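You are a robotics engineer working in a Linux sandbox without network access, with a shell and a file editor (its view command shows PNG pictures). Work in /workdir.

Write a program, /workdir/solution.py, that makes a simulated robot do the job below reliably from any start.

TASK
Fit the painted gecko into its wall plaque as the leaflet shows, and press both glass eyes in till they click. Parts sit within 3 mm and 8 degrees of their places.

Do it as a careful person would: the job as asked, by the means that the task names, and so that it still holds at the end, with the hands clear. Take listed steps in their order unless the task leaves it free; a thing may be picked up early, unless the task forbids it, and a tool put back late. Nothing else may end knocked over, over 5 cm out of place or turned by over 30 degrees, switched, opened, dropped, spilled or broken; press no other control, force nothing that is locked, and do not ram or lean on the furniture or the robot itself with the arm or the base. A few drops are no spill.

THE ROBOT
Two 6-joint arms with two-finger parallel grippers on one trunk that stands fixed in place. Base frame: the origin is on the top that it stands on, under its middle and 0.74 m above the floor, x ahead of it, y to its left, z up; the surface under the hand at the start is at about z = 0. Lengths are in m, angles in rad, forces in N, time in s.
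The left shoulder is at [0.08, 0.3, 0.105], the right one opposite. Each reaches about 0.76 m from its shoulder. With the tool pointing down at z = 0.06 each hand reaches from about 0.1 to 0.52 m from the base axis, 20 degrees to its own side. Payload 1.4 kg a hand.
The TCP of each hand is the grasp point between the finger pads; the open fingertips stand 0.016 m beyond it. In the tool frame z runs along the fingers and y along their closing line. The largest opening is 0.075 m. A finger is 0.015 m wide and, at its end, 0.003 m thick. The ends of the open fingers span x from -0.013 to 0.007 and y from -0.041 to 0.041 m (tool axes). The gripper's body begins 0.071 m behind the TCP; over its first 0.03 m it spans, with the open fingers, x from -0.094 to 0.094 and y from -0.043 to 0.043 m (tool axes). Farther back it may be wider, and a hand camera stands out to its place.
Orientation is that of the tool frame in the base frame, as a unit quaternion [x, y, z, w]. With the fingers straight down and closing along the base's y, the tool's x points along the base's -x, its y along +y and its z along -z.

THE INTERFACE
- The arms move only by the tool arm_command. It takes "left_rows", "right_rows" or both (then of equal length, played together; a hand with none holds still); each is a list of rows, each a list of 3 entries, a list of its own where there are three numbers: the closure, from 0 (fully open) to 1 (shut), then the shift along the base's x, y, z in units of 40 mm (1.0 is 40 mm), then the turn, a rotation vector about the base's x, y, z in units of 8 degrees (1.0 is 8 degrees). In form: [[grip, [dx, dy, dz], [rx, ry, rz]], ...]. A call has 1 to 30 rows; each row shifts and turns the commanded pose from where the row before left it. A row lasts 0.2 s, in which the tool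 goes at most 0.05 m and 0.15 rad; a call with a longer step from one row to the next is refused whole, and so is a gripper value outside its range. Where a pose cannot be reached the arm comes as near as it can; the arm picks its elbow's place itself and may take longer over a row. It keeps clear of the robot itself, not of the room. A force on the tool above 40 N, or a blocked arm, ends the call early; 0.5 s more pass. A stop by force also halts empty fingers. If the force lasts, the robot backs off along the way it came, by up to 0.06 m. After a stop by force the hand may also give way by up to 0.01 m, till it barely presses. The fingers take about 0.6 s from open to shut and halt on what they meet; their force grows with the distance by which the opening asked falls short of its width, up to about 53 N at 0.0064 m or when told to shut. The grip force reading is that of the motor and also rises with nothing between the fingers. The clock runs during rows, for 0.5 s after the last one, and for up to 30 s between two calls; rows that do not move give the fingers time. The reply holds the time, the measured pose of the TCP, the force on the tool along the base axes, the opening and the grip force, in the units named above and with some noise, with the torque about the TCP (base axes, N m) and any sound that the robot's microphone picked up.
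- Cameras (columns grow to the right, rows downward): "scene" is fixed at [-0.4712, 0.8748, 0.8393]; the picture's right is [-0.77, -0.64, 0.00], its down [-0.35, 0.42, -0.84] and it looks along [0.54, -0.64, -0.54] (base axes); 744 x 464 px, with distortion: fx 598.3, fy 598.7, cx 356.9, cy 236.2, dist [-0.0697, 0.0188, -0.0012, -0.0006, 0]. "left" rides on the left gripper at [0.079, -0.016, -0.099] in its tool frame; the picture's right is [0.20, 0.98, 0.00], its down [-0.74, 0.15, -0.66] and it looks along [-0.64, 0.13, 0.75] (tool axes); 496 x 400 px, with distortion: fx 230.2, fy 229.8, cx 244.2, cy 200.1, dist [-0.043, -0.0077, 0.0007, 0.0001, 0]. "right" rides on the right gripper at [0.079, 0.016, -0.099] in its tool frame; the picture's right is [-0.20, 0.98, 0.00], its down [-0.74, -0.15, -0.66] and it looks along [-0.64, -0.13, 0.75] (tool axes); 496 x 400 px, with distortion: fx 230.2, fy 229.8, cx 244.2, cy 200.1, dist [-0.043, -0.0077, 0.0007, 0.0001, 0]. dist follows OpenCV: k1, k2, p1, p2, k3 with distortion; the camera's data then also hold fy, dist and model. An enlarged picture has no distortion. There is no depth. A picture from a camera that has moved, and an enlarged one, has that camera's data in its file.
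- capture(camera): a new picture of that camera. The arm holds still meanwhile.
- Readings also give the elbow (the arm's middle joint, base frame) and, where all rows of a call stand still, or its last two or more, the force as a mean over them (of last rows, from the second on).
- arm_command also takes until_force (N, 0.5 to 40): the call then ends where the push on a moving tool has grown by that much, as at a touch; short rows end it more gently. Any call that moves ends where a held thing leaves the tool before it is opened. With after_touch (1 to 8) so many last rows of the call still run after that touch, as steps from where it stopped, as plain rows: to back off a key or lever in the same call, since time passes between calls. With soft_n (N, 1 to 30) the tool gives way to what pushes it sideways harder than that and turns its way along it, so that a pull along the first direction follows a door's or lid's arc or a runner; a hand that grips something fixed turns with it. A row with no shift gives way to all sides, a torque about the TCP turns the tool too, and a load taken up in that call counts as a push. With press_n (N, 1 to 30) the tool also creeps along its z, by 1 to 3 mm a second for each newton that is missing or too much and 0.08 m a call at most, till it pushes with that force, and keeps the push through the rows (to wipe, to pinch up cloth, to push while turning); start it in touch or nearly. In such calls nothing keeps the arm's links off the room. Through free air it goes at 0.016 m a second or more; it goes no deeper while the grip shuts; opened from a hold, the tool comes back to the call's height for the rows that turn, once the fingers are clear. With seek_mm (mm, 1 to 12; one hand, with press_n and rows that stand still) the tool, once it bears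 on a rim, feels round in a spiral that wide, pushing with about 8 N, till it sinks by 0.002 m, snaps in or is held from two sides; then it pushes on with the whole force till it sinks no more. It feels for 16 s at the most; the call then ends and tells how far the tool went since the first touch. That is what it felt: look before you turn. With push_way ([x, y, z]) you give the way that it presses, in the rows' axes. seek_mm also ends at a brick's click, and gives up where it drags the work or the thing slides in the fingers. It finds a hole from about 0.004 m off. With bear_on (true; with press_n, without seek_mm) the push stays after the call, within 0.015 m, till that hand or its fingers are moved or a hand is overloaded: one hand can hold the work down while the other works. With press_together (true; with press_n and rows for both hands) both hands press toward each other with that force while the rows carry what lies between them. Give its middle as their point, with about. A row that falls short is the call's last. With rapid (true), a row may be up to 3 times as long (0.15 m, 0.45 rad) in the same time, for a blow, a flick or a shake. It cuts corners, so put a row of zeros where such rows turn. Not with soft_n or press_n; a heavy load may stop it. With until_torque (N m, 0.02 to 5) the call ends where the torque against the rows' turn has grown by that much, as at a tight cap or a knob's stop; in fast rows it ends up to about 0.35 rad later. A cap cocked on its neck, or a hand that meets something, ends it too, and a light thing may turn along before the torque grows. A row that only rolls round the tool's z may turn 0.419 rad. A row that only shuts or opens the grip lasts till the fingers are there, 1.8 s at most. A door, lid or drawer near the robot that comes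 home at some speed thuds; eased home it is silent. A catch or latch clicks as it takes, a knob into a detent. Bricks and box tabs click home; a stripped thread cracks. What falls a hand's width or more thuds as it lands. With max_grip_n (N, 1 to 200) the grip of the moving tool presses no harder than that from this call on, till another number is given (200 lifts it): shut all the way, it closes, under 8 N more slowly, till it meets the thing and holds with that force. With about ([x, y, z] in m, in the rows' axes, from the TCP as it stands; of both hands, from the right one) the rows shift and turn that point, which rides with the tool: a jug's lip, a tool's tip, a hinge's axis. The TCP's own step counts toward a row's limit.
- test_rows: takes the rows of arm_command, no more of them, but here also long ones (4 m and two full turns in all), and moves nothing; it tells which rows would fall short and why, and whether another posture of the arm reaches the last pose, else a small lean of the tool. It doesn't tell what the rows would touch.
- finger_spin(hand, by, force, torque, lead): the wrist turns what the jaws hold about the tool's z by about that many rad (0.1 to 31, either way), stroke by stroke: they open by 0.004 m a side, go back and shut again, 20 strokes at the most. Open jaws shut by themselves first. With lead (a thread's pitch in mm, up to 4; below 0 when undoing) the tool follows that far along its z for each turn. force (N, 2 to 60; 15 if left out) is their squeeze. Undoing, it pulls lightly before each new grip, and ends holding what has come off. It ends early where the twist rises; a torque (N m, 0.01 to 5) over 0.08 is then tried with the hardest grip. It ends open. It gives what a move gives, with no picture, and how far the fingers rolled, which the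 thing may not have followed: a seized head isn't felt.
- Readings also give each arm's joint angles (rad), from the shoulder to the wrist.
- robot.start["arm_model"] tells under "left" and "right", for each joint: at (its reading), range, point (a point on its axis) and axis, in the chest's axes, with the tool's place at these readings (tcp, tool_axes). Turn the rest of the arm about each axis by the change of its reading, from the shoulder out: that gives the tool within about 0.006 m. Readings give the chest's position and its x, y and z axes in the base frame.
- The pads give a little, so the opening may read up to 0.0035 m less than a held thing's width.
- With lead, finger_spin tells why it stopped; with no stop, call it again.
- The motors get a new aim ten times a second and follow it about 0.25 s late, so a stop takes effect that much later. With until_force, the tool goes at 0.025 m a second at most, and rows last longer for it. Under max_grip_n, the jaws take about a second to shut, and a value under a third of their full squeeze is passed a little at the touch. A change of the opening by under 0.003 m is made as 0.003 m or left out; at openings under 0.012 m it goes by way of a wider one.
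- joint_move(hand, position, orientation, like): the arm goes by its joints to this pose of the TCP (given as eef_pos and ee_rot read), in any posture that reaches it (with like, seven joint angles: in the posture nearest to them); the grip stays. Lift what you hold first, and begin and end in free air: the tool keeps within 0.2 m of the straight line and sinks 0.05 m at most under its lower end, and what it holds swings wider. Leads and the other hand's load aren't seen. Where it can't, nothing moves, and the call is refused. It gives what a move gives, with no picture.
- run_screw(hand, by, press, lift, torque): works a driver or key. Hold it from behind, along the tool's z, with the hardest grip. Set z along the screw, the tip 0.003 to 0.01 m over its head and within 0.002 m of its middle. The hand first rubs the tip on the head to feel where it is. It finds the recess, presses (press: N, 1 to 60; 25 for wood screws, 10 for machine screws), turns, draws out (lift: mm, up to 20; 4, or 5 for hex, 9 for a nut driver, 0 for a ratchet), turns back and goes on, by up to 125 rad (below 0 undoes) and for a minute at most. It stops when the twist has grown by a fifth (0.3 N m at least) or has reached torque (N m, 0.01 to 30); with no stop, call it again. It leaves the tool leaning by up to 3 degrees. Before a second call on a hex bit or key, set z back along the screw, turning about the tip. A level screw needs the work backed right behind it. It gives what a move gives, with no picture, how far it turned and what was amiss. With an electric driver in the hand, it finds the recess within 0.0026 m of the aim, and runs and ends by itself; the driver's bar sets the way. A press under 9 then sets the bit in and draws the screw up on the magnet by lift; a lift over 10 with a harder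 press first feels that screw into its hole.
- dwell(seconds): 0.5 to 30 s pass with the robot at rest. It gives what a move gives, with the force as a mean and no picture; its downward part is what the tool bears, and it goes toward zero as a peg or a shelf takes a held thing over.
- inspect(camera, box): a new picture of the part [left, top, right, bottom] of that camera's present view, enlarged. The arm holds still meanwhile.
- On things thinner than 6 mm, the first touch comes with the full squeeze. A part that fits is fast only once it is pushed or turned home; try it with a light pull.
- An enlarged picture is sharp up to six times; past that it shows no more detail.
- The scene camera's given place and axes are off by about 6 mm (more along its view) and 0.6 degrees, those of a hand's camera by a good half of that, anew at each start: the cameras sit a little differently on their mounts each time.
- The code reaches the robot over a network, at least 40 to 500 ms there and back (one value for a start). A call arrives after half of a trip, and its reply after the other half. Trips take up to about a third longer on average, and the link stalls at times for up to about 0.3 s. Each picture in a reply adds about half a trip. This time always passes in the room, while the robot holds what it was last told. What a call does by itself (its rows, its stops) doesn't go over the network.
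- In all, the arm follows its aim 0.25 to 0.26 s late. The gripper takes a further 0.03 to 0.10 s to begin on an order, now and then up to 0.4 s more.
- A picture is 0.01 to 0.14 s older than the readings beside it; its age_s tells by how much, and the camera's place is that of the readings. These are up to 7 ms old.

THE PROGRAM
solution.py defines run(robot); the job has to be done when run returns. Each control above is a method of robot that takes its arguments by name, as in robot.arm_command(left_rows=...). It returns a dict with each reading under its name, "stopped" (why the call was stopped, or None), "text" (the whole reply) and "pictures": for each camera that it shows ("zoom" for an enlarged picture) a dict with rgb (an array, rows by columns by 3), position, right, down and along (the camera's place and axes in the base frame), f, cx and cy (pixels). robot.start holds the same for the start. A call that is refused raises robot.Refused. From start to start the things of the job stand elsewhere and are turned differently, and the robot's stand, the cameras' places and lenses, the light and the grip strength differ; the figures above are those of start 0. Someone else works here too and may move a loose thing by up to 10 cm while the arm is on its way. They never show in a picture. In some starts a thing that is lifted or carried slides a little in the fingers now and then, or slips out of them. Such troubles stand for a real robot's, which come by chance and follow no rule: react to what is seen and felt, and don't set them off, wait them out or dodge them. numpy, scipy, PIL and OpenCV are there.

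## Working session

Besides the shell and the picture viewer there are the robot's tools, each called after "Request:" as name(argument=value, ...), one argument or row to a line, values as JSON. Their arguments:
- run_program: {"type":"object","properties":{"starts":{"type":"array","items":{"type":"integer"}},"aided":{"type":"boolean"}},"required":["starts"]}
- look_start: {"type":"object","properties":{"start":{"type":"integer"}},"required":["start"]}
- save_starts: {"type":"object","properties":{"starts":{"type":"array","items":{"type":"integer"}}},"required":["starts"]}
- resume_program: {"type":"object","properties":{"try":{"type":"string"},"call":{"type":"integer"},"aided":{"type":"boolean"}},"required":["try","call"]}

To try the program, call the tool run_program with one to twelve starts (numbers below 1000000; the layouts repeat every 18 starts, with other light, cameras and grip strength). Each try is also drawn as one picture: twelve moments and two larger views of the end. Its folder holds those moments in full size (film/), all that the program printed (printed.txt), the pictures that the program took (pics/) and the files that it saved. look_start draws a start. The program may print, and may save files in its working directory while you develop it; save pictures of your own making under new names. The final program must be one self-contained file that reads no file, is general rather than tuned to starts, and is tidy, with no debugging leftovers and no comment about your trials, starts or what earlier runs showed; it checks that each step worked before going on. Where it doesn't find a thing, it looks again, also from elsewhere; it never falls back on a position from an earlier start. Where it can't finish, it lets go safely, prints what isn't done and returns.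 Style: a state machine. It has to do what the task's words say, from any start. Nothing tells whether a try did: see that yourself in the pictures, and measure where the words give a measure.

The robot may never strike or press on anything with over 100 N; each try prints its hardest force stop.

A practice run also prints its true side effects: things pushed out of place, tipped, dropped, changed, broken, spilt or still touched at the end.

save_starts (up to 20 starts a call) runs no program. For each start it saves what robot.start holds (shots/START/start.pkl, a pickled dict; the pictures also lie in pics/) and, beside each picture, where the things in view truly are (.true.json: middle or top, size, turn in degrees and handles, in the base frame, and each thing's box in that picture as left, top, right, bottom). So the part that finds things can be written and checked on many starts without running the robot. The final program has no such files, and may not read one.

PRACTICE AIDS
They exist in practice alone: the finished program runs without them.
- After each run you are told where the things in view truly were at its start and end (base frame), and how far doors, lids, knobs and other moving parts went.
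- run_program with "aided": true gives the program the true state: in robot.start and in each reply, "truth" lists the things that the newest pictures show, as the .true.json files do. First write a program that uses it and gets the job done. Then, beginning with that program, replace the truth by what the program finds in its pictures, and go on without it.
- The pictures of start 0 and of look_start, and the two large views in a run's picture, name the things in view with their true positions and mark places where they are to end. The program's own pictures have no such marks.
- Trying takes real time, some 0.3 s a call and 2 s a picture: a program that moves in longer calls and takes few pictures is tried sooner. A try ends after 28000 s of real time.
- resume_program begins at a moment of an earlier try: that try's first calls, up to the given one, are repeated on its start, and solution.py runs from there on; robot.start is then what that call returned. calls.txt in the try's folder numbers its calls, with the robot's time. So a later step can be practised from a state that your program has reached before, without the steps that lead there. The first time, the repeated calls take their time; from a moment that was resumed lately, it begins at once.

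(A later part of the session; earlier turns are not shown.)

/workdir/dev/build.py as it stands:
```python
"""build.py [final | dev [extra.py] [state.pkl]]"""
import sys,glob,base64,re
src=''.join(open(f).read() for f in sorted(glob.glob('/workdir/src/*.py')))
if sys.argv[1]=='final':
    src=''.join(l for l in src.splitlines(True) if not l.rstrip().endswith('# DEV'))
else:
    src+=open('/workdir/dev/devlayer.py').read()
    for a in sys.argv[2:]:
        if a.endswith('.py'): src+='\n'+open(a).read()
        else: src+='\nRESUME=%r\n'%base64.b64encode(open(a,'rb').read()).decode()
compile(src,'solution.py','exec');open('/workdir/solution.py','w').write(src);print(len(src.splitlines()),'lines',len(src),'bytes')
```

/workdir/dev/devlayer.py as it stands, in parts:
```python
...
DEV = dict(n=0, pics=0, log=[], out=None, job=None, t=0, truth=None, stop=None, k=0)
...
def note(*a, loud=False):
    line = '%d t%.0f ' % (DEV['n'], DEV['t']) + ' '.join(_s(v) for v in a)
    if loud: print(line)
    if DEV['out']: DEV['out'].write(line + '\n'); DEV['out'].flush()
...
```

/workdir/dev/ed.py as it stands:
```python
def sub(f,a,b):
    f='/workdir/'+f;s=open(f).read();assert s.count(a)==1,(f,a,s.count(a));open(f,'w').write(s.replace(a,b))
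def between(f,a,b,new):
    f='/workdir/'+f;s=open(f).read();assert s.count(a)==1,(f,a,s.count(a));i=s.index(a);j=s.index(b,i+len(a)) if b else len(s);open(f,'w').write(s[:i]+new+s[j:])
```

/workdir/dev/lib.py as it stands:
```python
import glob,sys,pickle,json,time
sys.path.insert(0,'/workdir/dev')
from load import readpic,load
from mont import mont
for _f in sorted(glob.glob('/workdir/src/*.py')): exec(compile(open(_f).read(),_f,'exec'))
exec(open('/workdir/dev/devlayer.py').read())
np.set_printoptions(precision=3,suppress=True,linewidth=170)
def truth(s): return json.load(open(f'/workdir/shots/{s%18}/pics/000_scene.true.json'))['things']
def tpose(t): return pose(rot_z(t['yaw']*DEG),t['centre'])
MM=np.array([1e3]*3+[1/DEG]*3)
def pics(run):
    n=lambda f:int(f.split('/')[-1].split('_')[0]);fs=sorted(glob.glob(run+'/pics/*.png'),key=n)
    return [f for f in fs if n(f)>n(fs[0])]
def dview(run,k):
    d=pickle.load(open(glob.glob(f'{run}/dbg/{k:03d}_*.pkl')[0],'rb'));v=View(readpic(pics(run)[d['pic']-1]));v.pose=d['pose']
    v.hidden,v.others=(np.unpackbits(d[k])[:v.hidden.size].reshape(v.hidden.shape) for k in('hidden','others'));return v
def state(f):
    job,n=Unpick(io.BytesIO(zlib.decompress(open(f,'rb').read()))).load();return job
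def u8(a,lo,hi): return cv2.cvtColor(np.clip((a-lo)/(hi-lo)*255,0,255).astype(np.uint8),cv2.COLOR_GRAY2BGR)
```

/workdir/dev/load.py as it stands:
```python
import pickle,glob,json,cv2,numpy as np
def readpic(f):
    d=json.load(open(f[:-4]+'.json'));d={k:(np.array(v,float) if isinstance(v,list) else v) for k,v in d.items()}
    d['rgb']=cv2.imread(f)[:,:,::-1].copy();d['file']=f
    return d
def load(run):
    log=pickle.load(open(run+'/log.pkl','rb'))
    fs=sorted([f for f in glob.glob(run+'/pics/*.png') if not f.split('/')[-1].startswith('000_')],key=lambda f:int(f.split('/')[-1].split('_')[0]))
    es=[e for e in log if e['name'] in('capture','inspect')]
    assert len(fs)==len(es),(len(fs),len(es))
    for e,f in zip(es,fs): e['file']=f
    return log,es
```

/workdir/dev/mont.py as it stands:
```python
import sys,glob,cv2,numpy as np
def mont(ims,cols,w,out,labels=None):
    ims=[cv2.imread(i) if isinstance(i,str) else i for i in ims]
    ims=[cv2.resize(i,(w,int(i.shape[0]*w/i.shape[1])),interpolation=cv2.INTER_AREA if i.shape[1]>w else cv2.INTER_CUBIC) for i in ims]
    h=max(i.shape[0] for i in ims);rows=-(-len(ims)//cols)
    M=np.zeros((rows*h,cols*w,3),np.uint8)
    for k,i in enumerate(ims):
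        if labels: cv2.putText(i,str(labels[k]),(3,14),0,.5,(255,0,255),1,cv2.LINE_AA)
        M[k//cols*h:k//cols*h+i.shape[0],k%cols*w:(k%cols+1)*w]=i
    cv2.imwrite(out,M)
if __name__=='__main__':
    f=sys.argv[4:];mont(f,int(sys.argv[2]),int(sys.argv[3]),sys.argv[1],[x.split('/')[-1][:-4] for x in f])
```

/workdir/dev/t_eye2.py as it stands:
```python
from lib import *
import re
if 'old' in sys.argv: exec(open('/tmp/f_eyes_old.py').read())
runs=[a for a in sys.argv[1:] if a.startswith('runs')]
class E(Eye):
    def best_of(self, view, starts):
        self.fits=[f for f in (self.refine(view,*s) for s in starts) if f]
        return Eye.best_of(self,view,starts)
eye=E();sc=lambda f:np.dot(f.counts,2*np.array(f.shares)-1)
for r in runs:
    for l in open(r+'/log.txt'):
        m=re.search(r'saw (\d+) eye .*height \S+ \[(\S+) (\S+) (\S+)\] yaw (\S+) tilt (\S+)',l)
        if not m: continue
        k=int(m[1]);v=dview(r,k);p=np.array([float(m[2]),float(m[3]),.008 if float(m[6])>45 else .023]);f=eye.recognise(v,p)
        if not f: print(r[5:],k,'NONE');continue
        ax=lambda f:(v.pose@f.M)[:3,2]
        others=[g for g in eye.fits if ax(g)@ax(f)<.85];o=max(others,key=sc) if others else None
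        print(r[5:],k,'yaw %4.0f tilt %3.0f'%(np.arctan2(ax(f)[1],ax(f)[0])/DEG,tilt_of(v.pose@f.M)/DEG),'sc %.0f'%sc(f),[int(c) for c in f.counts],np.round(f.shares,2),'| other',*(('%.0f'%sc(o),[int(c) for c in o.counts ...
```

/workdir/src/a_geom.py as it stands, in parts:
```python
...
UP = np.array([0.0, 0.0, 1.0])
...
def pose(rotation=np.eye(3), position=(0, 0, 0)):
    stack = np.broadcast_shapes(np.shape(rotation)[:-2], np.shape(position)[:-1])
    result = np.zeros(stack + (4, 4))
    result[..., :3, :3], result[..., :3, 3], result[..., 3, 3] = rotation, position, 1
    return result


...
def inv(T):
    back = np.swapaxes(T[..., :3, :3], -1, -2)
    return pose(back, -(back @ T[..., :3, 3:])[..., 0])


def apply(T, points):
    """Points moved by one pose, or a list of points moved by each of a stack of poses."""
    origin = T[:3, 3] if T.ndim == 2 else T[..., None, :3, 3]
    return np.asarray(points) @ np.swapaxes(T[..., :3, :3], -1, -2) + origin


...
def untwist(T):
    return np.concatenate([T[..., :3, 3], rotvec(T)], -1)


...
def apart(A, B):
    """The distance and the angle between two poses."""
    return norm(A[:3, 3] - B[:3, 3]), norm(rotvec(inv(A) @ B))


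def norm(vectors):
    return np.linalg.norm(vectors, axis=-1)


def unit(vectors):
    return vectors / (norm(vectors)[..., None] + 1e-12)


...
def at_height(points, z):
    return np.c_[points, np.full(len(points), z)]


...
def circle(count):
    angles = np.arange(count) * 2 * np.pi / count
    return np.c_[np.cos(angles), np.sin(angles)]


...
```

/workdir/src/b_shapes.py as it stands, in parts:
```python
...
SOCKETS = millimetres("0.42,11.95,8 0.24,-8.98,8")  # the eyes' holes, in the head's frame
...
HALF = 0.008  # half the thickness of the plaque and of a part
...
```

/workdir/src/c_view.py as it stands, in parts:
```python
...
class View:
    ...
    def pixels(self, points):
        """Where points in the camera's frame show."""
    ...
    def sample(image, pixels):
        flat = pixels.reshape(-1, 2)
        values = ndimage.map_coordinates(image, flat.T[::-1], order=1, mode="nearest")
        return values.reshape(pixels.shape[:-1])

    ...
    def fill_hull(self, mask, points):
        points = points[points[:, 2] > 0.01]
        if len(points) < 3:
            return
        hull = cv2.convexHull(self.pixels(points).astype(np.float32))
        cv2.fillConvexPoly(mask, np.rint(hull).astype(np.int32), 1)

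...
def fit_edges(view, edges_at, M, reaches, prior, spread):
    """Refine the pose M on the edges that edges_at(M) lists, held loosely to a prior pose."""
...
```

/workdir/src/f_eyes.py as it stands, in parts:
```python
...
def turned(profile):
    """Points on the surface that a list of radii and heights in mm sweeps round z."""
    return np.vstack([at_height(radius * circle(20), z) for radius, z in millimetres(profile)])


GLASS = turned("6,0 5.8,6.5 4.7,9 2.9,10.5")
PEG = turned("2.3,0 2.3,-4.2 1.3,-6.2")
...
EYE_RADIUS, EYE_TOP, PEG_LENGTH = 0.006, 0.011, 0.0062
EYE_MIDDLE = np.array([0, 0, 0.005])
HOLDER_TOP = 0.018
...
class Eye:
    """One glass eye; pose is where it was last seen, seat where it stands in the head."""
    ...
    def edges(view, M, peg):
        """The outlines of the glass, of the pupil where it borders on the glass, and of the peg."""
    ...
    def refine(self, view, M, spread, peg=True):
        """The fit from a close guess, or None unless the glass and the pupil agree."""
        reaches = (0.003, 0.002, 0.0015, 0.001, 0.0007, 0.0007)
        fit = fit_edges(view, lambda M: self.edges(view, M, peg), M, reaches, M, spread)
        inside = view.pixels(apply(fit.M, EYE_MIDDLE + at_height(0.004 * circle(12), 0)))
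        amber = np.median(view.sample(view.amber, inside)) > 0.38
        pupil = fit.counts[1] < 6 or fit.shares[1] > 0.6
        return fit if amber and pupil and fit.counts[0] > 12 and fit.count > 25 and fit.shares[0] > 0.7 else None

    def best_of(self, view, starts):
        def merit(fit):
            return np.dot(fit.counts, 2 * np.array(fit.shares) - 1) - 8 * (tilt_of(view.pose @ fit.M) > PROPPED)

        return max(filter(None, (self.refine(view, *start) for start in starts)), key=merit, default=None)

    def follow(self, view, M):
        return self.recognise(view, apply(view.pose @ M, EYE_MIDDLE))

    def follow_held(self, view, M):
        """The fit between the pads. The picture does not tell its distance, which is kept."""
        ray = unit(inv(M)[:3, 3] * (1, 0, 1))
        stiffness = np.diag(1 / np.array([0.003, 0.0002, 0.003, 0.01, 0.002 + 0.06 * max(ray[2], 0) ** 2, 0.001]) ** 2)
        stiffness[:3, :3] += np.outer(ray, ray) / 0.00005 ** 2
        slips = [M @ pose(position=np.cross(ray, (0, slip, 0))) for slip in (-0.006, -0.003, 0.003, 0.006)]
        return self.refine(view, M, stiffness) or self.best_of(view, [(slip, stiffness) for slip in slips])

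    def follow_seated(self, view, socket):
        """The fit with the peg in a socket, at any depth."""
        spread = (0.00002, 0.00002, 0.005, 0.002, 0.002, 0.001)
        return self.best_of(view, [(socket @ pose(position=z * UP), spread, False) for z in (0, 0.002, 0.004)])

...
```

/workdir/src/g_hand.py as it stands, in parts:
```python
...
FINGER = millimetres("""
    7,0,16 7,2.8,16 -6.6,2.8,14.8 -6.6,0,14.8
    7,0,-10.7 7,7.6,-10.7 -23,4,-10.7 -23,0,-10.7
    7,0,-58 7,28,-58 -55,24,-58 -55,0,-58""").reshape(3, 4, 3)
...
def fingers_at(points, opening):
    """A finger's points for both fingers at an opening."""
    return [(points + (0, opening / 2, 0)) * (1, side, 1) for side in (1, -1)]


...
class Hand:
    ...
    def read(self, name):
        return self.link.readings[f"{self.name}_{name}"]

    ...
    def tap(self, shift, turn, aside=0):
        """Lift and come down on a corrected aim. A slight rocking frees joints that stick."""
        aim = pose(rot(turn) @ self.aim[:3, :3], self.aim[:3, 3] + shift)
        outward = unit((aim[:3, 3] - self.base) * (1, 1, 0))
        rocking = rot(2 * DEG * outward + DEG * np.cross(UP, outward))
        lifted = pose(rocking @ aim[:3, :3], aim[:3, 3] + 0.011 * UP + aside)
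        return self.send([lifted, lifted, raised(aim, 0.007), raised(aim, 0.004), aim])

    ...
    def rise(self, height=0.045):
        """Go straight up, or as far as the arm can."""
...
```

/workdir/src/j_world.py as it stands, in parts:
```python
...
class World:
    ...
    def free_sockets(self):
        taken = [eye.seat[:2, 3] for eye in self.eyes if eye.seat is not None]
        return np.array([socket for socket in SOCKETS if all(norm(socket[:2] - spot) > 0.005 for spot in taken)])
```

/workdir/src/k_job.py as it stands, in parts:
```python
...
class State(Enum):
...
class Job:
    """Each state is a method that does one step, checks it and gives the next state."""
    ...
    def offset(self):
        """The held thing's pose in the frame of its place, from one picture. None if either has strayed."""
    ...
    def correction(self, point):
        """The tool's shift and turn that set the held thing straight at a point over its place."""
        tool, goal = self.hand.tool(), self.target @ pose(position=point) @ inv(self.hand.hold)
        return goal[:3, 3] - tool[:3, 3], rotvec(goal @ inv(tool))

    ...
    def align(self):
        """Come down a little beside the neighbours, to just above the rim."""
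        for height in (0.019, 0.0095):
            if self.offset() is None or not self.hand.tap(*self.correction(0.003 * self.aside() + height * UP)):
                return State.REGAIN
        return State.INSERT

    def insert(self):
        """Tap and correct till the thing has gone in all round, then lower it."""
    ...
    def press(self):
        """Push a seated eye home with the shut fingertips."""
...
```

```bash
cd /workdir; cat > /tmp/e11.py <<'EOF'
import sys; sys.path.insert(0,'/workdir/dev')
from ed import *
F='src/f_eyes.py';J='src/k_job.py';W='src/j_world.py';P='src/i_plan.py'
between(F,'GLASS = turned(','EYE_MIDDLE = ','''GLASS = turned("6,0 5.95,6.5 4.85,9 2.5,10.7")
PEG = turned("2.3,0 2.3,-4.7 1.3,-6")
PUPIL = turned("2.7,10.5 2.7,11")
EYE_RADIUS, EYE_TOP = 0.006, 0.011
''')
sub(F,'''        reaches = (0.003, 0.002, 0.0015, 0.001, 0.0007, 0.0007)
        fit = fit_edges(view, lambda M: self.edges(view, M, peg), M, reaches, M, spread)
''','''        rough = fit_edges(view, lambda M: self.edges(view, M, peg)[::2], M, (0.004, 0.003, 0.002), M, spread)
        fit = fit_edges(view, lambda M: self.edges(view, M, peg), rough.M, (0.0015, 0.001, 0.0007, 0.0007), M, spread)
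''')
sub(W,"        return np.array([socket for socket in SOCKETS if all(norm(socket[:2] - spot) > 0.005 for spot in taken)])","        return SOCKETS[[all(norm(socket[:2] - spot) > 0.005 for spot in taken) for socket in SOCKETS]]")
EOF
python3 /tmp/e11.py; grep -n PEG_LENGTH src/*.py; cat dev/t_held.py;  python3 dev/t_eye2.py runs/013_start1 runs/012_start1 runs/011_start1 runs/012_start2 | cut -c1-110
```

```text
from lib import *
run='runs/011_start1'
ims=[]
for k,st in((50,'0168_CARRY'),(51,'0168_CARRY'),(66,'0230_CARRY'),(67,'0230_CARRY'),(69,'0230_CARRY'),(73,'0230_CARRY'),(79,'0230_CARRY'),(61,'0207_CARRY')):
    job=state(f'{run}/state/{st}.pkl');h=job.hand;v=dview(run,k);v.hidden=np.zeros_like(v.hidden)
    for finger in fingers_at(FINGER,.011):
        for piece in(finger[:2],finger[1:]): v.fill_hull(v.hidden,apply(inv(h.mount),piece.reshape(-1,3)))
    size=2*int(.006*v.focal[0]+.5)+1;v.hidden=cv2.dilate(v.hidden,np.ones((size,size),np.uint8))
    M=inv(h.mount)@(h.hold if k!=61 else inv(job.move.grip.tool));f=job.thing.follow_held(v,M)
    im=v.rgb[:,:,::-1].astype(np.uint8).copy();im=np.clip(255*(im/255)**.6,0,255).astype(np.uint8)
    if f:
        print(k,untwist(inv(M)@f.M)*MM,f.counts,np.round(f.shares,2))
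        for P in(GLASS,PEG): cv2.polylines(im,[np.rint(cv2.convexHull(v.pixels(apply(f.M,P)).astype(np.float32))*8).astype(np.int32)],True,(255,0,0),1,cv2.LINE_AA,3)
    else: print(k,None)
    c=v.pixels(M[:3,3]).astype(int);ims+=[np.vstack([im[c[1]-70:c[1]+90,c[0]-70:c[0]+70],u8(v.amber,0,.7)[c[1]-70:c[1]+90,c[0]-70:c[0]+70]])]
mont(ims,8,200,'v/a.png')
013_start1 1 yaw  144 tilt  91 sc 83 [61, 0, 22] [1. 0. 1.] | other 30 [62, 0, 14] [0.85 0.   0.  ]
013_start1 2 yaw  142 tilt  85 sc 81 [61, 0, 20] [1. 0. 1.] | other 24 [61, 0, 21] [0.84 0.   0.1 ]
013_start1 13 yaw   59 tilt   1 sc 83 [60, 23, 0] [1. 1. 0.] | other 63 [65, 0, 0] [0.98 0.   0.  ]
013_start1 14 yaw   74 tilt   1 sc 88 [62, 26, 0] [1. 1. 0.] | other 46 [63, 0, 9] [0.94 0.   0.  ]
013_start1 15 yaw   98 tilt   1 sc 77 [60, 17, 0] [1. 1. 0.] | other 57 [65, 0, 0] [0.94 0.   0.  ]
013_start1 16 yaw   80 tilt   1 sc 81 [60, 21, 0] [1. 1. 0.] | other 57 [63, 0, 6] [1. 0. 0.]
013_start1 17 yaw   91 tilt   1 sc 77 [60, 17, 0] [1. 1. 0.] | other 56 [66, 0, 0] [0.92 0.   0.  ]
013_start1 18 yaw   86 tilt   1 sc 90 [63, 27, 0] [1. 1. 0.] | other 62 [64, 0, 0] [0.98 0.   0.  ]
013_start1 19 yaw  100 tilt   1 sc 76 [60, 16, 0] [1. 1. 0.] | other 63 [65, 0, 0] [0.98 0.   0.  ]
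013_start1 20 yaw   94 tilt   1 sc 84 [62, 22, 0] [1. 1. 0.] | other 62 [64, 0, 0] [0.98 0.   0.  ]
013_start1 21 yaw   93 tilt   1 sc 76 [60, 16, 0] [1. 1. 0.] | other 60 [66, 0, 0] [0.95 0.   0.  ]
013_start1 22 yaw   93 tilt   1 sc 90 [63, 27, 0] [1. 1. 0.] | other 62 [64, 0, 0] [0.98 0.   0.  ]
013_start1 23 yaw  107 tilt   1 sc 76 [59, 17, 0] [1. 1. 0.] | other 63 [65, 0, 0] [0.98 0.   0.  ]
013_start1 24 yaw  104 tilt   1 sc 82 [61, 21, 0] [1. 1. 0.] | other 20 [61, 0, 23] [0.82 0.   0.09]
013_start1 25 yaw  122 tilt   1 sc 88 [63, 25, 0] [1. 1. 0.] | other 19 [61, 0, 24] [0.8  0.   0.12]
013_start1 26 yaw  108 tilt   1 sc 80 [60, 20, 0] [1. 1. 0.] | other 52 [62, 0, 6] [0.97 0.   0.  ]
013_start1 27 yaw  109 tilt   1 sc 87 [62, 25, 0] [1. 1. 0.] | other 26 [61, 0, 23] [0.84 0.   0.17]
013_start1 28 yaw  106 tilt   1 sc 81 [61, 20, 0] [1. 1. 0.] | other 56 [62, 0, 6] [1. 0. 0.]
013_start1 29 yaw  118 tilt   1 sc 82 [63, 21, 0] [0.98 1.   0.  ] | other 52 [62, 0, 8] [0.98 0.   0.  ]
012_start1 18 yaw   63 tilt   0 sc 75 [59, 16, 0] [1. 1. 0.] | other 59 [69, 0, 0] [0.93 0.   0.  ]
012_start1 19 yaw  141 tilt  87 sc 61 [63, 0, 0] [0.98 0.   0.  ] | other 50 [64, 0, 0] [0.89 0.   0.  ]
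012_start1 110 yaw  144 tilt  91 sc 83 [61, 0, 22] [1. 0. 1.] | other 27 [50, 10, 13] [0.8 1.  0. ]
012_start1 111 yaw  144 tilt 102 sc 82 [62, 0, 20] [1. 0. 1.] | other 23 [62, 0, 17] [0.82 0.   0.  ]
011_start1 18 yaw -102 tilt   1 sc 72 [60, 12, 0] [1. 1. 0.] | other 62 [64, 0, 0] [0.98 0.   0.  ]
011_start1 23 yaw  141 tilt  88 sc 67 [62, 0, 13] [0.94 0.   1.  ] | other 21 [62, 0, 5] [0.71 0.   0.  ]
011_start1 39 yaw -174 tilt  88 sc 77 [50, 7, 20] [1. 1. 1.] | other 24 [63, 0, 5] [0.73 0.   0.  ]
011_start1 40 yaw -175 tilt  84 sc 81 [61, 0, 20] [1. 0. 1.] | other 27 [62, 0, 11] [0.79 0.   0.09]
011_start1 41 yaw -175 tilt  85 sc 81 [61, 0, 20] [1. 0. 1.] | other 23 [62, 0, 17] [0.82 0.   0.  ]
011_start1 42 yaw -174 tilt  87 sc 96 [68, 28, 0] [1. 1. 0.] | other 68 [68, 0, 0] [1. 0. 0.]
011_start1 43 yaw -174 tilt  88 sc 95 [67, 28, 0] [1. 1. 0.] | other 67 [67, 0, 0] [1. 0. 0.]
011_start1 44 yaw -168 tilt  91 sc 61 [41, 0, 22] [0.98 0.   1.  ] | other 26 [31, 7, 0] [0.84 0.86 0.  ]
011_start1 45 yaw -168 tilt  88 sc 74 [50, 4, 20] [1. 1. 1.] | other 24 [62, 0, 12] [0.74 0.   0.25]
011_start1 47 yaw  168 tilt  91 sc 67 [52, 17, 0] [0.98 1.   0.  ] | other 60 [62, 0, 2] [0.97 0.   1.  ]
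011_start1 48 yaw  169 tilt  83 sc 81 [61, 0, 20] [1. 0. 1.] | other 26 [60, 0, 22] [0.85 0.   0.14]
011_start1 49 yaw  170 tilt  85 sc 80 [62, 0, 20] [0.98 0.   1.  ] | other 31 [62, 0, 13] [0.85 0.   0.  ]
011_start1 58 yaw -144 tilt  77 sc 73 [61, 0, 22] [1.   0.   0.77] | other 57 [63, 0, 12] [0.97 0.   0.42]
011_start1 59 yaw -143 tilt  86 sc 75 [61, 0, 22] [1.   0.   0.82] | other 26 [51, 11, 10] [0.8  0.73 0.  ]
011_start1 60 yaw -143 tilt  95 sc 82 [61, 0, 21] [1. 0. 1.] | other 22 [62, 0, 18] [0.82 0.   0.  ]
011_start1 63 yaw -122 tilt  83 sc 75 [61, 0, 22] [1.   0.   0.82] | other 25 [62, 0, 13] [0.79 0.   0.08]
011_start1 64 yaw -122 tilt  85 sc 75 [61, 0, 22] [1.   0.   0.82] | other 31 [51, 13, 7] [0.84 0.62 0.  ]
011_start1 65 yaw -123 tilt  81 sc 78 [60, 0, 20] [1.   0.   0.95] | other 21 [62, 0, 17] [0.81 0.   0.  ]
012_start2 18 yaw   99 tilt   0 sc 69 [59, 12, 0] [0.98 1.   0.  ] | other 57 [63, 0, 0] [0.95 0.   0.  ]
012_start2 19 yaw   89 tilt  88 sc 46 [62, 0, 0] [0.87 0.   0.  ] | other 44 [68, 0, 0] [0.82 0.   0.  ]
012_start2 102 yaw   80 tilt  89 sc 73 [50, 10, 13] [1. 1. 1.] | other 43 [63, 0, 0] [0.84 0.   0.  ]
012_start2 103 yaw   81 tilt  88 sc 73 [50, 10, 13] [1. 1. 1.] | other 48 [62, 0, 14] [0.89 0.   0.5 ]
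012_start2 104 yaw   80 tilt  87 sc 76 [50, 7, 19] [1. 1. 1.] | other 48 [62, 0, 12] [0.95 0.   0.17]
012_start2 105 yaw   80 tilt  89 sc 73 [50, 10, 13] [1. 1. 1.] | other 40 [64, 0, 0] [0.81 0.   0.  ]
012_start2 106 yaw   80 tilt  86 sc 75 [49, 9, 17] [1. 1. 1.] | other 43 [63, 0, 14] [0.94 0.   0.07]
012_start2 107 yaw   80 tilt  89 sc 73 [50, 10, 13] [1. 1. 1.] | other 36 [66, 0, 0] [0.77 0.   0.  ]
012_start2 108 yaw   80 tilt  87 sc 74 [50, 8, 18] [1.   1.   0.94] | other 45 [50, 7, 18] [0.9  1.   0.44]
012_start2 109 yaw   81 tilt  89 sc 73 [50, 9, 18] [0.96 1.   1.  ] | other 67 [62, 0, 15] [0.94 0.   0.93]
012_start2 110 yaw   79 tilt  88 sc 73 [51, 10, 12] [1. 1. 1.] | other 48 [64, 0, 0] [0.88 0.   0.  ]
012_start2 111 yaw   80 tilt  84 sc 75 [50, 7, 18] [1. 1. 1.] | other 41 [62, 0, 15] [0.89 0.   0.27]
012_start2 112 yaw   80 tilt  88 sc 73 [50, 10, 13] [1. 1. 1.] | other 40 [64, 0, 0] [0.81 0.   0.  ]
012_start2 113 yaw   80 tilt  86 sc 77 [50, 8, 19] [1. 1. 1.] | other 45 [63, 0, 14] [0.9  0.   0.29]
012_start2 114 yaw   80 tilt  89 sc 73 [50, 10, 13] [1. 1. 1.] | other 42 [64, 0, 0] [0.83 0.   0.  ]
012_start2 115 yaw   79 tilt  90 sc 69 [52, 11, 12] [0.94 1.   1.  ] | other 49 [62, 0, 3] [0.89 0.   0.67]
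012_start2 116 yaw   79 tilt  90 sc 73 [50, 10, 13] [1. 1. 1.] | other 43 [67, 0, 0] [0.82 0.   0.  ]
012_start2 117 yaw   80 tilt  88 sc 73 [50, 10, 13] [1. 1. 1.] | other 47 [62, 0, 15] [0.81 0.   0.8 ]
012_start2 118 yaw   81 tilt  89 sc 78 [61, 0, 23] [0.98 0.   0.91] | other 47 [69, 0, 0] [0.84 0.   0.  ]
012_start2 119 yaw   80 tilt  88 sc 72 [51, 10, 11] [1. 1. 1.] | other 45 [65, 0, 0] [0.85 0.   0.  ]
012_start2 120 yaw   80 tilt  89 sc 76 [50, 7, 19] [1. 1. 1.] | other 40 [63, 0, 11] [0.9 0.  0. ]
012_start2 121 yaw   80 tilt  89 sc 73 [50, 10, 13] [1. 1. 1.] | other 38 [66, 0, 0] [0.79 0.   0.  ]
012_start2 122 yaw   80 tilt  87 sc 76 [50, 8, 18] [1. 1. 1.] | other 42 [50, 8, 18] [0.96 1.   0.17]
012_start2 124 yaw   80 tilt  90 sc 64 [50, 9, 17] [0.96 1.   0.76] | other 64 [62, 0, 16] [0.94 0.   0.81]
012_start2 125 yaw   79 tilt  90 sc 73 [50, 10, 13] [1. 1. 1.] | other 45 [63, 0, 0] [0.86 0.   0.  ]
012_start2 126 yaw   80 tilt  87 sc 76 [50, 7, 19] [1. 1. 1.] | other 44 [50, 6, 20] [0.96 1.   0.3 ]
012_start2 127 yaw   80 tilt  88 sc 73 [50, 10, 13] [1. 1. 1.] | other 40 [64, 0, 0] [0.81 0.   0.  ]
012_start2 128 yaw   80 tilt  86 sc 76 [50, 8, 18] [1. 1. 1.] | other 45 [63, 0, 12] [0.9  0.   0.25]
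012_start2 129 yaw   80 tilt  89 sc 73 [50, 10, 13] [1. 1. 1.] | other 40 [61, 0, 17] [0.84 0.   0.47]
012_start2 130 yaw   80 tilt  90 sc 69 [50, 11, 12] [0.96 1.   1.  ] | other 57 [63, 0, 12] [0.86 0.   1.  ]
012_start2 131 yaw   79 tilt  89 sc 73 [51, 10, 12] [1. 1. 1.] | other 43 [63, 0, 0] [0.84 0.   0.  ]
012_start2 132 yaw   80 tilt  89 sc 73 [50, 10, 13] [1. 1. 1.] | other 55 [62, 0, 15] [0.84 0.   0.93]
012_start2 133 yaw   89 tilt  85 sc 78 [60, 0, 22] [0.98 0.   0.95] | other 47 [69, 0, 0] [0.84 0.   0.  ]
012_start2 134 yaw   80 tilt  88 sc 73 [51, 10, 12] [1. 1. 1.] | other 41 [65, 0, 0] [0.82 0.   0.  ]
012_start2 135 yaw   81 tilt  87 sc 73 [50, 10, 13] [1. 1. 1.] | other 60 [61, 0, 17] [0.85 0.   1.  ]
012_start2 138 yaw  120 tilt  88 sc 71 [50, 10, 13] [1.   1.   0.92] | other 41 [62, 0, 13] [0.87 0.   0.31]
012_start2 139 yaw  120 tilt  85 sc 74 [50, 7, 19] [0.98 1.   1.  ] | other 38 [62, 0, 6] [0.77 0.   0.83]
012_start2 140 yaw  120 tilt  86 sc 83 [60, 0, 23] [1. 0. 1.] | other 25 [62, 0, 17] [0.84 0.   0.  ]
012_start2 141 yaw  121 tilt  97 sc 82 [60, 0, 22] [1. 0. 1.] | other 21 [62, 0, 19] [0.81 0.   0.05]
```

```bash
cd /workdir; cat > dev/t.py <<'EOF'
from lib import *
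run='runs/013_start1'
def masked(k,h):
    v=dview(run,k);v.hidden=np.zeros_like(v.hidden)
    for finger in fingers_at(FINGER,.011):
        for piece in(finger[:2],finger[1:]): v.fill_hull(v.hidden,apply(inv(h.mount),piece.reshape(-1,3)))
    size=2*int(.006*v.focal[0]+.5)+1;v.hidden=cv2.dilate(v.hidden,np.ones((size,size),np.uint8));return v
for ks,st in(((3,4,5,6,7,8,9),'0382_CARRY'),((30,31,32,33,34,35),'0468_CARRY')):
    job=state(f'{run}/state/{st}.pkl');h=job.hand
    for k in ks:
        v=masked(k,h);M=inv(h.mount)@h.hold;f=job.thing.follow_held(v,M)
        print(k,*((untwist(inv(M)@f.M)*MM,[int(c) for c in f.counts],np.round(f.shares,2)) if f else (None,)))
for ks,st in(((10,),'0399_CHECK'),((36,37,38),'0483_CHECK')):
    job=state(f'{run}/state/{st}.pkl');w=job.world;eye=job.thing
    for k in ks:
        v=dview(run,k);head=w.head.follow(v,inv(v.pose)@w.head.pose);v.hidden[:]=0
        s=head.M@pose(position=(*eye.seat[:2,3],HALF));f=eye.follow_seated(v,s)
        print(k,*((untwist(inv(s)@f.M)*MM,[int(c) for c in f.counts],np.round(f.shares,2)) if f else (None,)))
        f=eye.refine(v,s,(.002,.002,.002,.002,.002,.002),False)
        print('  free',*((untwist(inv(s)@f.M)*MM,[int(c) for c in f.counts],np.round(f.shares,2)) if f else (None,)),inv(s)[:3,3])
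EOF
ls runs/013_start1/state | grep CARRY; python3 dev/t.py
```

```text
0382_CARRY.pkl
0468_CARRY.pkl
3 [-0.005 -0.002 -0.092 -0.044 -0.121  0.   ] [17, 0, 22] [0.94 0.   1.  ]
4 [-0.009  0.043  0.099  0.075  0.001 -0.   ] [15, 0, 21] [0.93 0.   1.  ]
5 [-0.018  0.064  0.19  -0.031 -0.012 -0.   ] [17, 0, 21] [0.94 0.   1.  ]
6 [-0.017  0.047  0.196  0.058  0.003 -0.   ] [16, 0, 21] [1. 0. 1.]
7 [-0.02   0.067  0.214 -0.139  0.004 -0.   ] [16, 0, 22] [1.   0.   0.86]
8 None
9 None
30 [ 0.088  0.236  0.088 -0.071  2.245  0.001] [14, 17, 0] [1. 1. 0.]
31 None
32 None
33 None
34 None
35 None
10 [ 0.016  0.002  1.627 -0.012  0.025  0.   ] [58, 8, 0] [0.97 1.   0.  ]
  free [ 0.312 -1.118  1.902 -0.013  0.001  0.013] [58, 8, 0] [1. 1. 0.] [ 0.034 -0.144  0.046]
36 None
  free [ 1.673 -1.452  4.181 -0.129 -0.302  0.013] [64, 27, 0] [0.86 1.   0.  ] [ 0.072 -0.045  0.147]
37 [-0.066 -0.125  0.652  0.661 -0.483 -0.   ] [68, 27, 0] [0.76 1.   0.  ]
  free [ 1.132 -1.153  3.755  0.013 -0.2    0.003] [68, 27, 0] [0.91 1.   0.  ] [ 0.064 -0.042  0.166]
38 [-0.033 -0.028  2.193  0.089 -0.153  0.004] [58, 15, 0] [0.76 1.   0.  ]
  free [-3.375  3.307  6.011  0.078  0.077 -0.004] [58, 15, 0] [1. 1. 0.] [-0.096  0.099  0.125]
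```

```bash
cd /workdir; cat >> dev/t.py <<'EOF'
job=state(f'{run}/state/0468_CARRY.pkl');h=job.hand;e=job.thing;ims=[]
for k in (31,33,35,8):
    if k==8: job=state(f'{run}/state/0382_CARRY.pkl');h=job.hand
    v=masked(k,h);M=inv(h.mount)@h.hold
    ray = unit(inv(M)[:3, 3] * (1, 0, 1))
    S = np.diag(1 / np.array([0.003, 0.0002, 0.003, 0.01, 0.002 + 0.06 * max(ray[2], 0) ** 2, 0.001]) ** 2);S[:3, :3] += np.outer(ray, ray) / 0.00005 ** 2
    r=fit_edges(v, lambda M: e.edges(v, M, True)[::2], M, (0.004, 0.003, 0.002), M, S);print(k,untwist(inv(M)@r.M)*MM,r.counts,r.shares)
    f=fit_edges(v, lambda M: e.edges(v, M, True), M, (0.0015, 0.001, 0.0007, 0.0007), M, S);print(k,untwist(inv(M)@f.M)*MM,f.counts,f.shares)
    im=np.clip(255*(v.rgb[:,:,::-1]/255)**.7,0,255).astype(np.uint8).copy();am=u8(v.amber,0,.7)
    for I in(im,am):
      for g,c in((r,(0,255,255)),(f,(255,0,0))):
        for P in(GLASS,PEG,PUPIL): cv2.polylines(I,[np.rint(cv2.convexHull(v.pixels(apply(g.M,P)).astype(np.float32))*8).astype(np.int32)],True,c,1,cv2.LINE_AA,3)
    c=v.pixels(apply(M,EYE_MIDDLE)).astype(int);s=np.s_[max(c[1]-60,0):max(c[1]-60,0)+120,c[0]-60:c[0]+60];ims.append(cv2.resize(np.vstack([im[s],am[s]]),None,fx=3,fy=3,interpolation=cv2.INTER_CUBIC))
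cv2.imwrite('v/a.png',np.hstack(ims))
EOF
python3 dev/t.py | tail -8
```

```text
31 [-0.166  0.169 -0.113  0.054  2.36   0.   ] [np.int64(9), np.int64(0)] [np.float64(1.0), np.float64(0.0)]
31 [-0.236  0.227 -0.163 -0.072  4.058 -0.   ] [np.int64(9), np.int64(13), np.int64(0)] [np.float64(1.0), np.float64(1.0), np.float64(0.0)]
33 [-0.301  0.242 -0.212 -0.125  0.847  0.   ] [np.int64(13), np.int64(0)] [np.float64(0.9230769230769231), np.float64(0.0)]
33 [-0.516  0.209 -0.362 -0.256  6.292  0.001] [np.int64(8), np.int64(13), np.int64(0)] [np.float64(1.0), np.float64(1.0), np.float64(0.0)]
35 [-0.192  0.303 -0.134 -0.11   0.087 -0.   ] [np.int64(15), np.int64(0)] [np.float64(0.9333333333333333), np.float64(0.0)]
35 [-0.405  0.258 -0.277 -0.183  5.535  0.   ] [np.int64(9), np.int64(16), np.int64(0)] [np.float64(0.8888888888888888), np.float64(1.0), np.float64(0.0)]
8 [-0.015  0.003  0.11  -0.061 -0.07  -0.001] [np.int64(17), np.int64(21)] [np.float64(0.7647058823529411), np.float64(0.8095238095238095)]
8 [-0.015 -0.033  0.18   0.089 -0.009 -0.   ] [np.int64(17), np.int64(0), np.int64(22)] [np.float64(1.0), np.float64(0.0), np.float64(0.8636363636363636)]
```

View /workdir/v/a.png

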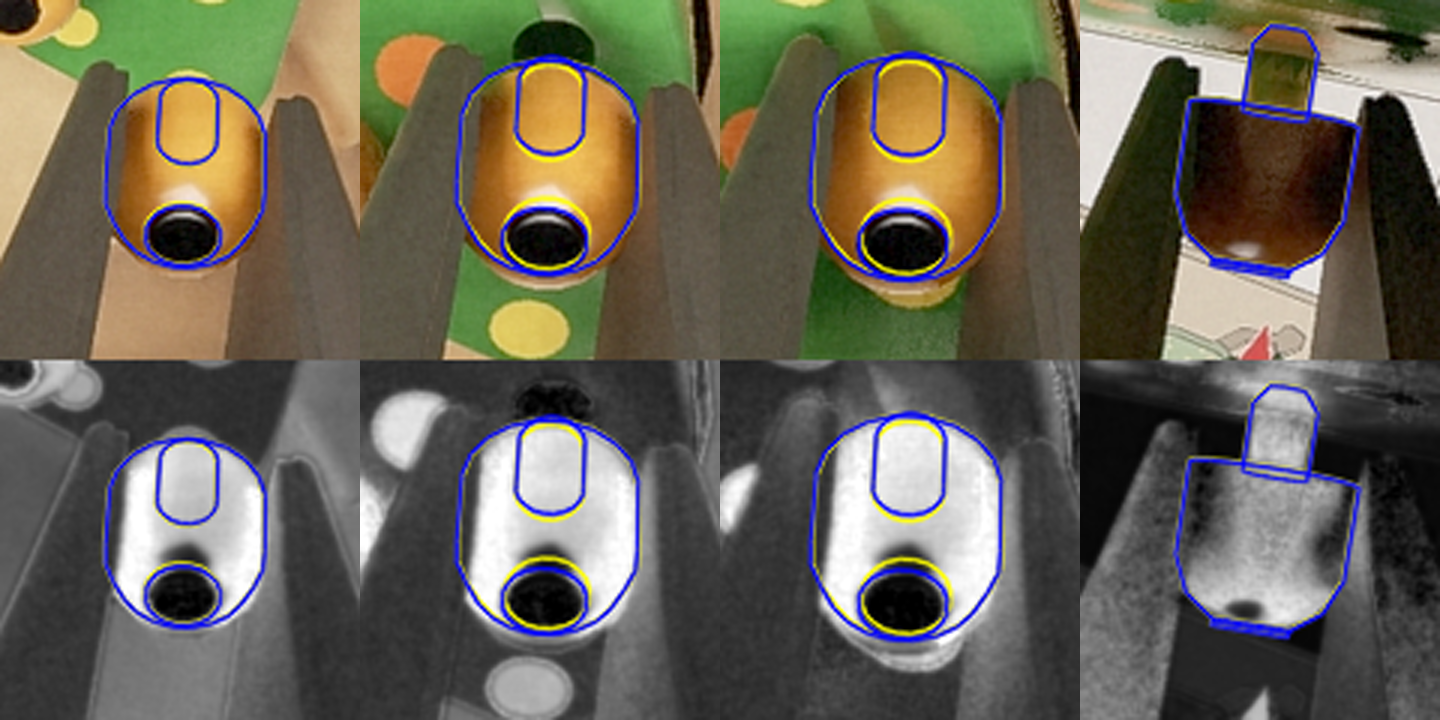

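```bash
cd /workdir; cat > /tmp/e12.py <<'EOF'
import sys; sys.path.insert(0,'/workdir/dev')
from ed import *
F='src/f_eyes.py';J='src/k_job.py';W='src/j_world.py';P='src/i_plan.py'
between(F,"        inside = view.pixels(apply(fit.M, EYE_MIDDLE","    def best_of",'''        pupil = fit.counts[1] < 6 or fit.shares[1] > 0.6
        agreeing = np.dot(fit.counts[:2], fit.shares[:2]) > 0.7 * sum(fit.counts[:2])
        return fit if pupil and agreeing and fit.counts[0] > 5 and fit.count > 16 else None

''')
between(F,"    def follow_held(self, view, M):","    def follow_seated",'''    def follow_held(self, view, M):
        """The fit between the pads. The picture tells neither its distance nor its lean, which are kept."""
        ray = unit(inv(M)[:3, 3] * (1, 0, 1))
        stiffness = np.diag(1 / np.array([0.003, 0.0002, 0.003, 0.005, 0.001, 0.001]) ** 2)
        stiffness[:3, :3] += np.outer(ray, ray) / 0.00005 ** 2
        slips = [M @ pose(position=np.cross(ray, (0, slip, 0))) for slip in (-0.006, -0.003, 0.003, 0.006)]
        return self.refine(view, M, stiffness) or self.best_of(view, [(slip, stiffness) for slip in slips])

''')
between(F,"        return self.best_of(view, [(inv(view.pose) @ pose(axes, middle","",'''        fit = self.best_of(view, [(inv(view.pose) @ pose(axes, middle - axes @ EYE_MIDDLE), spread, peg)
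                                  for axes, spread, peg in starts])
        if fit is None or fit.counts[0] < 25:
            return None
        inside = view.pixels(apply(fit.M, EYE_MIDDLE + at_height(0.004 * circle(12), 0)))
        return fit if np.median(view.sample(view.amber, inside)) > 0.38 else None
''')
EOF
python3 /tmp/e12.py; python3 dev/t.py | head -21; python3 dev/t_eye2.py runs/013_start1 runs/012_start1 runs/011_start1 runs/012_start2 | awk '{print $1,$2,$4,$6,$8}' | sed 's/01._start//' | paste - - - - - - -; tail -5 src/f_eyes.py
```

```text
3 [-0.007 -0.008 -0.101  0.023 -0.025  0.   ] [17, 0, 22] [0.94 0.   1.  ]
4 [-0.009  0.046  0.098  0.021  0.    -0.   ] [15, 0, 21] [0.93 0.   1.  ]
5 [-0.018  0.064  0.191 -0.011 -0.003 -0.   ] [18, 0, 21] [0.94 0.   1.  ]
6 [-0.017  0.049  0.197  0.018  0.001 -0.   ] [16, 0, 21] [1. 0. 1.]
7 [-0.02   0.084  0.213 -0.045  0.001 -0.   ] [16, 0, 21] [1.   0.   0.86]
8 [-0.015 -0.033  0.184  0.041 -0.002 -0.   ] [16, 0, 22] [1.   0.   0.86]
9 [-0.017  0.023  0.174  0.023 -0.002 -0.   ] [17, 0, 21] [0.94 0.   0.95]
30 [ 0.313  0.214  0.289 -0.051  0.097 -0.001] [17, 18, 0] [1. 1. 0.]
31 [ 0.296  0.156  0.211 -0.171  0.01   0.001] [10, 16, 0] [0.7 1.  0. ]
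32 [ 0.303  0.166  0.219 -0.132  0.01   0.   ] [13, 16, 0] [0.54 1.   0.  ]
33 None
34 [ 0.338  0.226  0.244 -0.008  0.008 -0.   ] [15, 16, 0] [0.6 1.  0. ]
35 [ 0.327  0.222  0.228 -0.088  0.009  0.002] [14, 20, 0] [0.29 1.   0.  ]
10 [ 0.016  0.002  1.627 -0.012  0.025  0.   ] [58, 8, 0] [0.97 1.   0.  ]
  free [ 0.312 -1.118  1.902 -0.013  0.001  0.013] [58, 8, 0] [1. 1. 0.] [ 0.034 -0.144  0.046]
36 [-0.07  -0.124  0.905  0.707 -0.452  0.001] [61, 25, 0] [0.66 1.   0.  ]
  free [ 1.673 -1.452  4.181 -0.129 -0.302  0.013] [64, 27, 0] [0.86 1.   0.  ] [ 0.072 -0.045  0.147]
37 [-0.066 -0.125  0.652  0.661 -0.483 -0.   ] [68, 27, 0] [0.76 1.   0.  ]
  free [ 1.132 -1.153  3.755  0.013 -0.2    0.003] [68, 27, 0] [0.91 1.   0.  ] [ 0.064 -0.042  0.166]
38 [-0.033 -0.028  2.193  0.089 -0.153  0.004] [58, 15, 0] [0.76 1.   0.  ]
  free [-3.375  3.307  6.011  0.078  0.077 -0.004] [58, 15, 0] [1. 1. 0.] [-0.096  0.099  0.125]
1 1 144 91 83	1 2 142 85 81	1 13 59 1 83	1 14 74 1 88	1 15 98 1 77	1 16 80 1 81	1 17 91 1 77
1 18 86 1 90	1 19 100 1 76	1 20 94 1 84	1 21 93 1 76	1 22 93 1 90	1 23 107 1 76	1 24 104 1 82
1 25 122 1 88	1 26 108 1 80	1 27 109 1 87	1 28 106 1 81	1 29 118 1 82	1 18 63 0 75	1 19 141 87 61
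1 110 144 91 83	1 111 144 102 82	1 18 -102 1 72	1 23 141 88 67	1 39 -174 88 77	1 40 -175 84 81	1 41 -175 85 81
1 42 -174 87 96	1 43 -174 88 95	1 44 -168 91 61	1 45 -168 88 74	1 47 168 91 67	1 48 169 83 81	1 49 170 85 80
1 58 -144 77 73	1 59 -143 86 75	1 60 -143 95 82	1 63 -122 83 75	1 64 -122 85 75	1 65 -123 81 78	2 18 99 0 69
2 19 89 88 46	2 102 80 89 73	2 103 81 88 73	2 104 80 87 76	2 105 80 89 73	2 106 80 86 75	2 107 80 89 73
2 108 80 87 74	2 109 81 89 73	2 110 79 88 73	2 111 80 84 75	2 112 80 88 73	2 113 80 86 77	2 114 80 89 73
2 115 79 90 69	2 116 79 90 73	2 117 80 88 73	2 118 81 89 78	2 119 80 88 72	2 120 80 89 76	2 121 80 89 73
2 122 80 87 76	2 124 80 90 64	2 125 79 90 73	2 126 80 87 76	2 127 80 88 73	2 128 80 86 76	2 129 80 89 73
2 130 80 90 69	2 131 79 89 73	2 132 80 89 73	2 133 89 85 78	2 134 80 88 73	2 135 81 87 73	2 138 120 88 71
2 139 120 85 74	2 140 120 86 83	2 141 121 97 82				
                                  for axes, spread, peg in starts])
        if fit is None or fit.counts[0] < 25:
            return None
        inside = view.pixels(apply(fit.M, EYE_MIDDLE + at_height(0.004 * circle(12), 0)))
        return fit if np.median(view.sample(view.amber, inside)) > 0.38 else None
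```

```bash
cd /workdir; python3 - <<'EOF'
import sys; sys.path.insert(0,'/workdir/dev')
from ed import *
F='src/f_eyes.py'
sub(F,'''        slips = [M @ pose(position=np.cross(ray, (0, slip, 0))) for slip in (-0.006, -0.003, 0.003, 0.006)]
        return self.refine(view, M, stiffness) or self.best_of(view, [(slip, stiffness) for slip in slips])
''','''        slips = [M @ pose(position=np.cross(ray, (0, slip, 0))) for slip in (0, -0.006, -0.003, 0.003, 0.006)]
        fit = self.best_of(view, [(slip, stiffness) for slip in slips])
        return fit if fit and (apart(fit.M, M)[0] < 0.001 or fit.shares[0] > 0.5) else None
''')
EOF
cat > dev/x_seek.py <<'EOF'
Eye.propped=False
def experiment(job):
    real=Job.insert
    def trial(self):
        h=self.hand
        for dx,dy in((0,0),(2,0),(-2,0),(0,2),(0,-2),(2.5,2.5),(-2.5,-2.5),(-2.5,2.5),(2.5,-2.5),(0,0)):
            p=self.target[:3,:3].T@np.array([dx,dy,0])*1e-3
            for z in(.019,.0095):
                self.offset();h.tap(*self.correction(p+z*UP))
            o=self.offset();s,t=self.correction(p+.0045*UP);h.tap(s,t);o1=self.offset();t0=DEV['t']
            R=self.target[:3,:3]
            h.press(6,seek_mm=4);r=h.link.readings;F=h.read('force');o2=self.offset()
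            note('TRIAL',dx,dy,'tap',R@o1[:3,3]*1e3,'seek',None if o2 is None else R@o2[:3,3]*1e3,'t%.0f'%(DEV['t']-t0),F,r['stopped'],[v for k,v in r.items() if 'went' in k],h.link.clicked,loud=True)
            if h.link.clicked: return State.RELEASE
            h.rise(.03)
        return real(self) if self.align() is State.INSERT else State.REGAIN
    Job.insert=trial
    DEV['stop']=lambda job: DEV['n']>900
    job.run()
EOF
python3 dev/build.py dev dev/x_seek.py runs/012_start1/state/0370_CHOOSE.pkl
```

```text
2427 lines 339136 bytes
```

Request:
resume_program(
  try="012_start1",
  call=370,
  aided=true,
)

```text
start 1: the program ran to its end; ended at 824 s after 258 calls; force stops 0; side effects: none; picture: runs/014_start1/film.png
truly, at the start (base frame, m): gecko plaque middle [0.32, 0.0, 0.008], turned -90.0 degrees; gecko body middle [0.305, 0.388, 0.018], turned 85.0 degrees; gecko head middle [0.175, -0.194, 0.016], turned -43.0 degrees; thick tail piece middle [0.174, -0.418, 0.008], turned -8.0 degrees; curled tail piece middle [0.162, 0.198, 0.014], turned 155.0 degrees; right front leg middle [0.358, -0.377, 0.018], turned -157.0 degrees; left front leg middle [0.335, 0.254, 0.018], turned -105.0 degrees; right hind leg middle [0.2, 0.305, 0.018], turned -136.0 degrees; left hind leg middle [0.303, -0.256, 0.018], turned -60.0 degrees; glass eye middle [0.41, 0.275, 0.021], turned -90.0 degrees; glass eye middle [0.189, 0.43, 0.006], turned -39.0 degrees; left gecko board middle [0.31, 0.295, 0.009], turned -90.0 degrees; right gecko board middle [0.31, -0.295, 0.005], turned -90.0 degrees; gecko leaflet middle [0.572, -0.023, 0.133], turned -91.0 degrees
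truly, at the end (base frame, m): gecko plaque middle [0.316, 0.001, 0.008], turned -89.0 degrees; gecko body middle [0.314, 0.029, 0.018], turned -88.0 degrees; gecko head middle [0.239, 0.131, 0.024], turned -61.0 degrees; thick tail piece middle [0.321, -0.067, 0.018], turned -89.0 degrees; curled tail piece middle [0.282, -0.098, 0.018], turned -89.0 degrees; right front leg middle [0.361, 0.069, 0.018], turned -89.0 degrees; left front leg middle [0.272, 0.086, 0.018], turned -88.0 degrees; right hind leg middle [0.365, -0.009, 0.018], turned -89.0 degrees; left hind leg middle [0.276, -0.02, 0.018], turned -89.0 degrees; glass eye middle [0.41, 0.275, 0.021], turned -90.0 degrees; glass eye middle [0.339, 0.11, 0.019], turned -165.0 degrees; left gecko board middle [0.31, 0.295, 0.009], turned -90.0 degrees; right gecko board middle [0.31, -0.295, 0.005], turned -90.0 degrees
378 t434 ground [0.69 0.45 2.31] [-0.80 1.40 3.80]
396 t470 TRIAL 0 0 tap [1.12 -1.48 6.18] seek [-0.91 -7.03 2.71] t17 [4.70 -0.50 7.90] None [[-0.0009 -0.0017 -0.0017]] False
398 t472 REFUSED row 1 steps farther than a row can; nothing moved
399 t472 REFUSED row 1 steps farther than a row can; nothing moved
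400 t472 REFUSED row 1 steps farther than a row can; nothing moved
403 t491 TRIAL 2 0 tap [-18.98 3.33 7.61] seek [-20.83 1.05 4.49] t19 [8.00 1.90 9.00] None [[-0.0015 -0.0006 -0.0023]] False
413 t516 TRIAL -2 0 tap [-3.03 -0.10 -3.13] seek [-0.94 -4.92 -8.02] t18 [0.60 -0.10 9.00] None [[0.0016 -0.0014 -0.0009]] False
423 t541 TRIAL 0 2 tap [0.08 1.17 4.87] seek [-13.36 -3.34 -11.83] t18 [5.60 3.10 7.70] None [[-0.0118 -0.0015 -0.0012]] False
425 t543 REFUSED row 1 steps farther than a row can; nothing moved
432 t565 TRIAL 0 -2 tap [-0.58 -2.02 2.86] seek [-11.25 -6.39 -10.43] t18 [6.80 5.20 9.50] None [[-0.0093 -0.0005 -0.0003]] False
434 t567 REFUSED row 1 steps farther than a row can; nothing moved
441 t589 TRIAL 2.5000 2.5000 tap [1.09 1.97 4.03] seek [-11.85 -6.24 -11.56] t18 [5.10 -0.40 7.10] None [[-0.0108 -0.0054 -0.0014]] False
451 t615 TRIAL -2.5000 -2.5000 tap [-1.99 -3.03 4.29] seek [-7.33 -6.42 -6.86] t18 [0.70 4.20 8.60] None [[-0.0055 0.0010 -0.0011]] False
461 t635 TRIAL -2.5000 2.5000 tap [-2.48 1.99 4.44] seek [-11.10 -5.54 -11.43] t13 [4.20 -1.40 6.10] None [[-0.0095 -0.0023 -0.0012]] False
463 t637 REFUSED row 1 steps farther than a row can; nothing moved
470 t659 TRIAL 2.5000 -2.5000 tap [2.40 -3.18 4.37] seek [5.36 -9.26 -5.65] t18 [2.40 -1.30 6.80] None [[0.0001 -0.0006 -0.0013]] False
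480 t685 TRIAL 0 0 tap [-0.35 -0.35 5.00] seek [-7.84 -2.96 -8.94] t18 [2.50 1.00 5.40] None [[-0.0063 0.0000 -0.0014]] False
488 t692 TAPS eye left 1
490 t694 FELT {} -0.0094
Stopped. Not fitted: eye, eye
622 t824 end: calls 622 pics 106 real 633 attempts [1 1 2 2 1 1 1 2 0 15]
```

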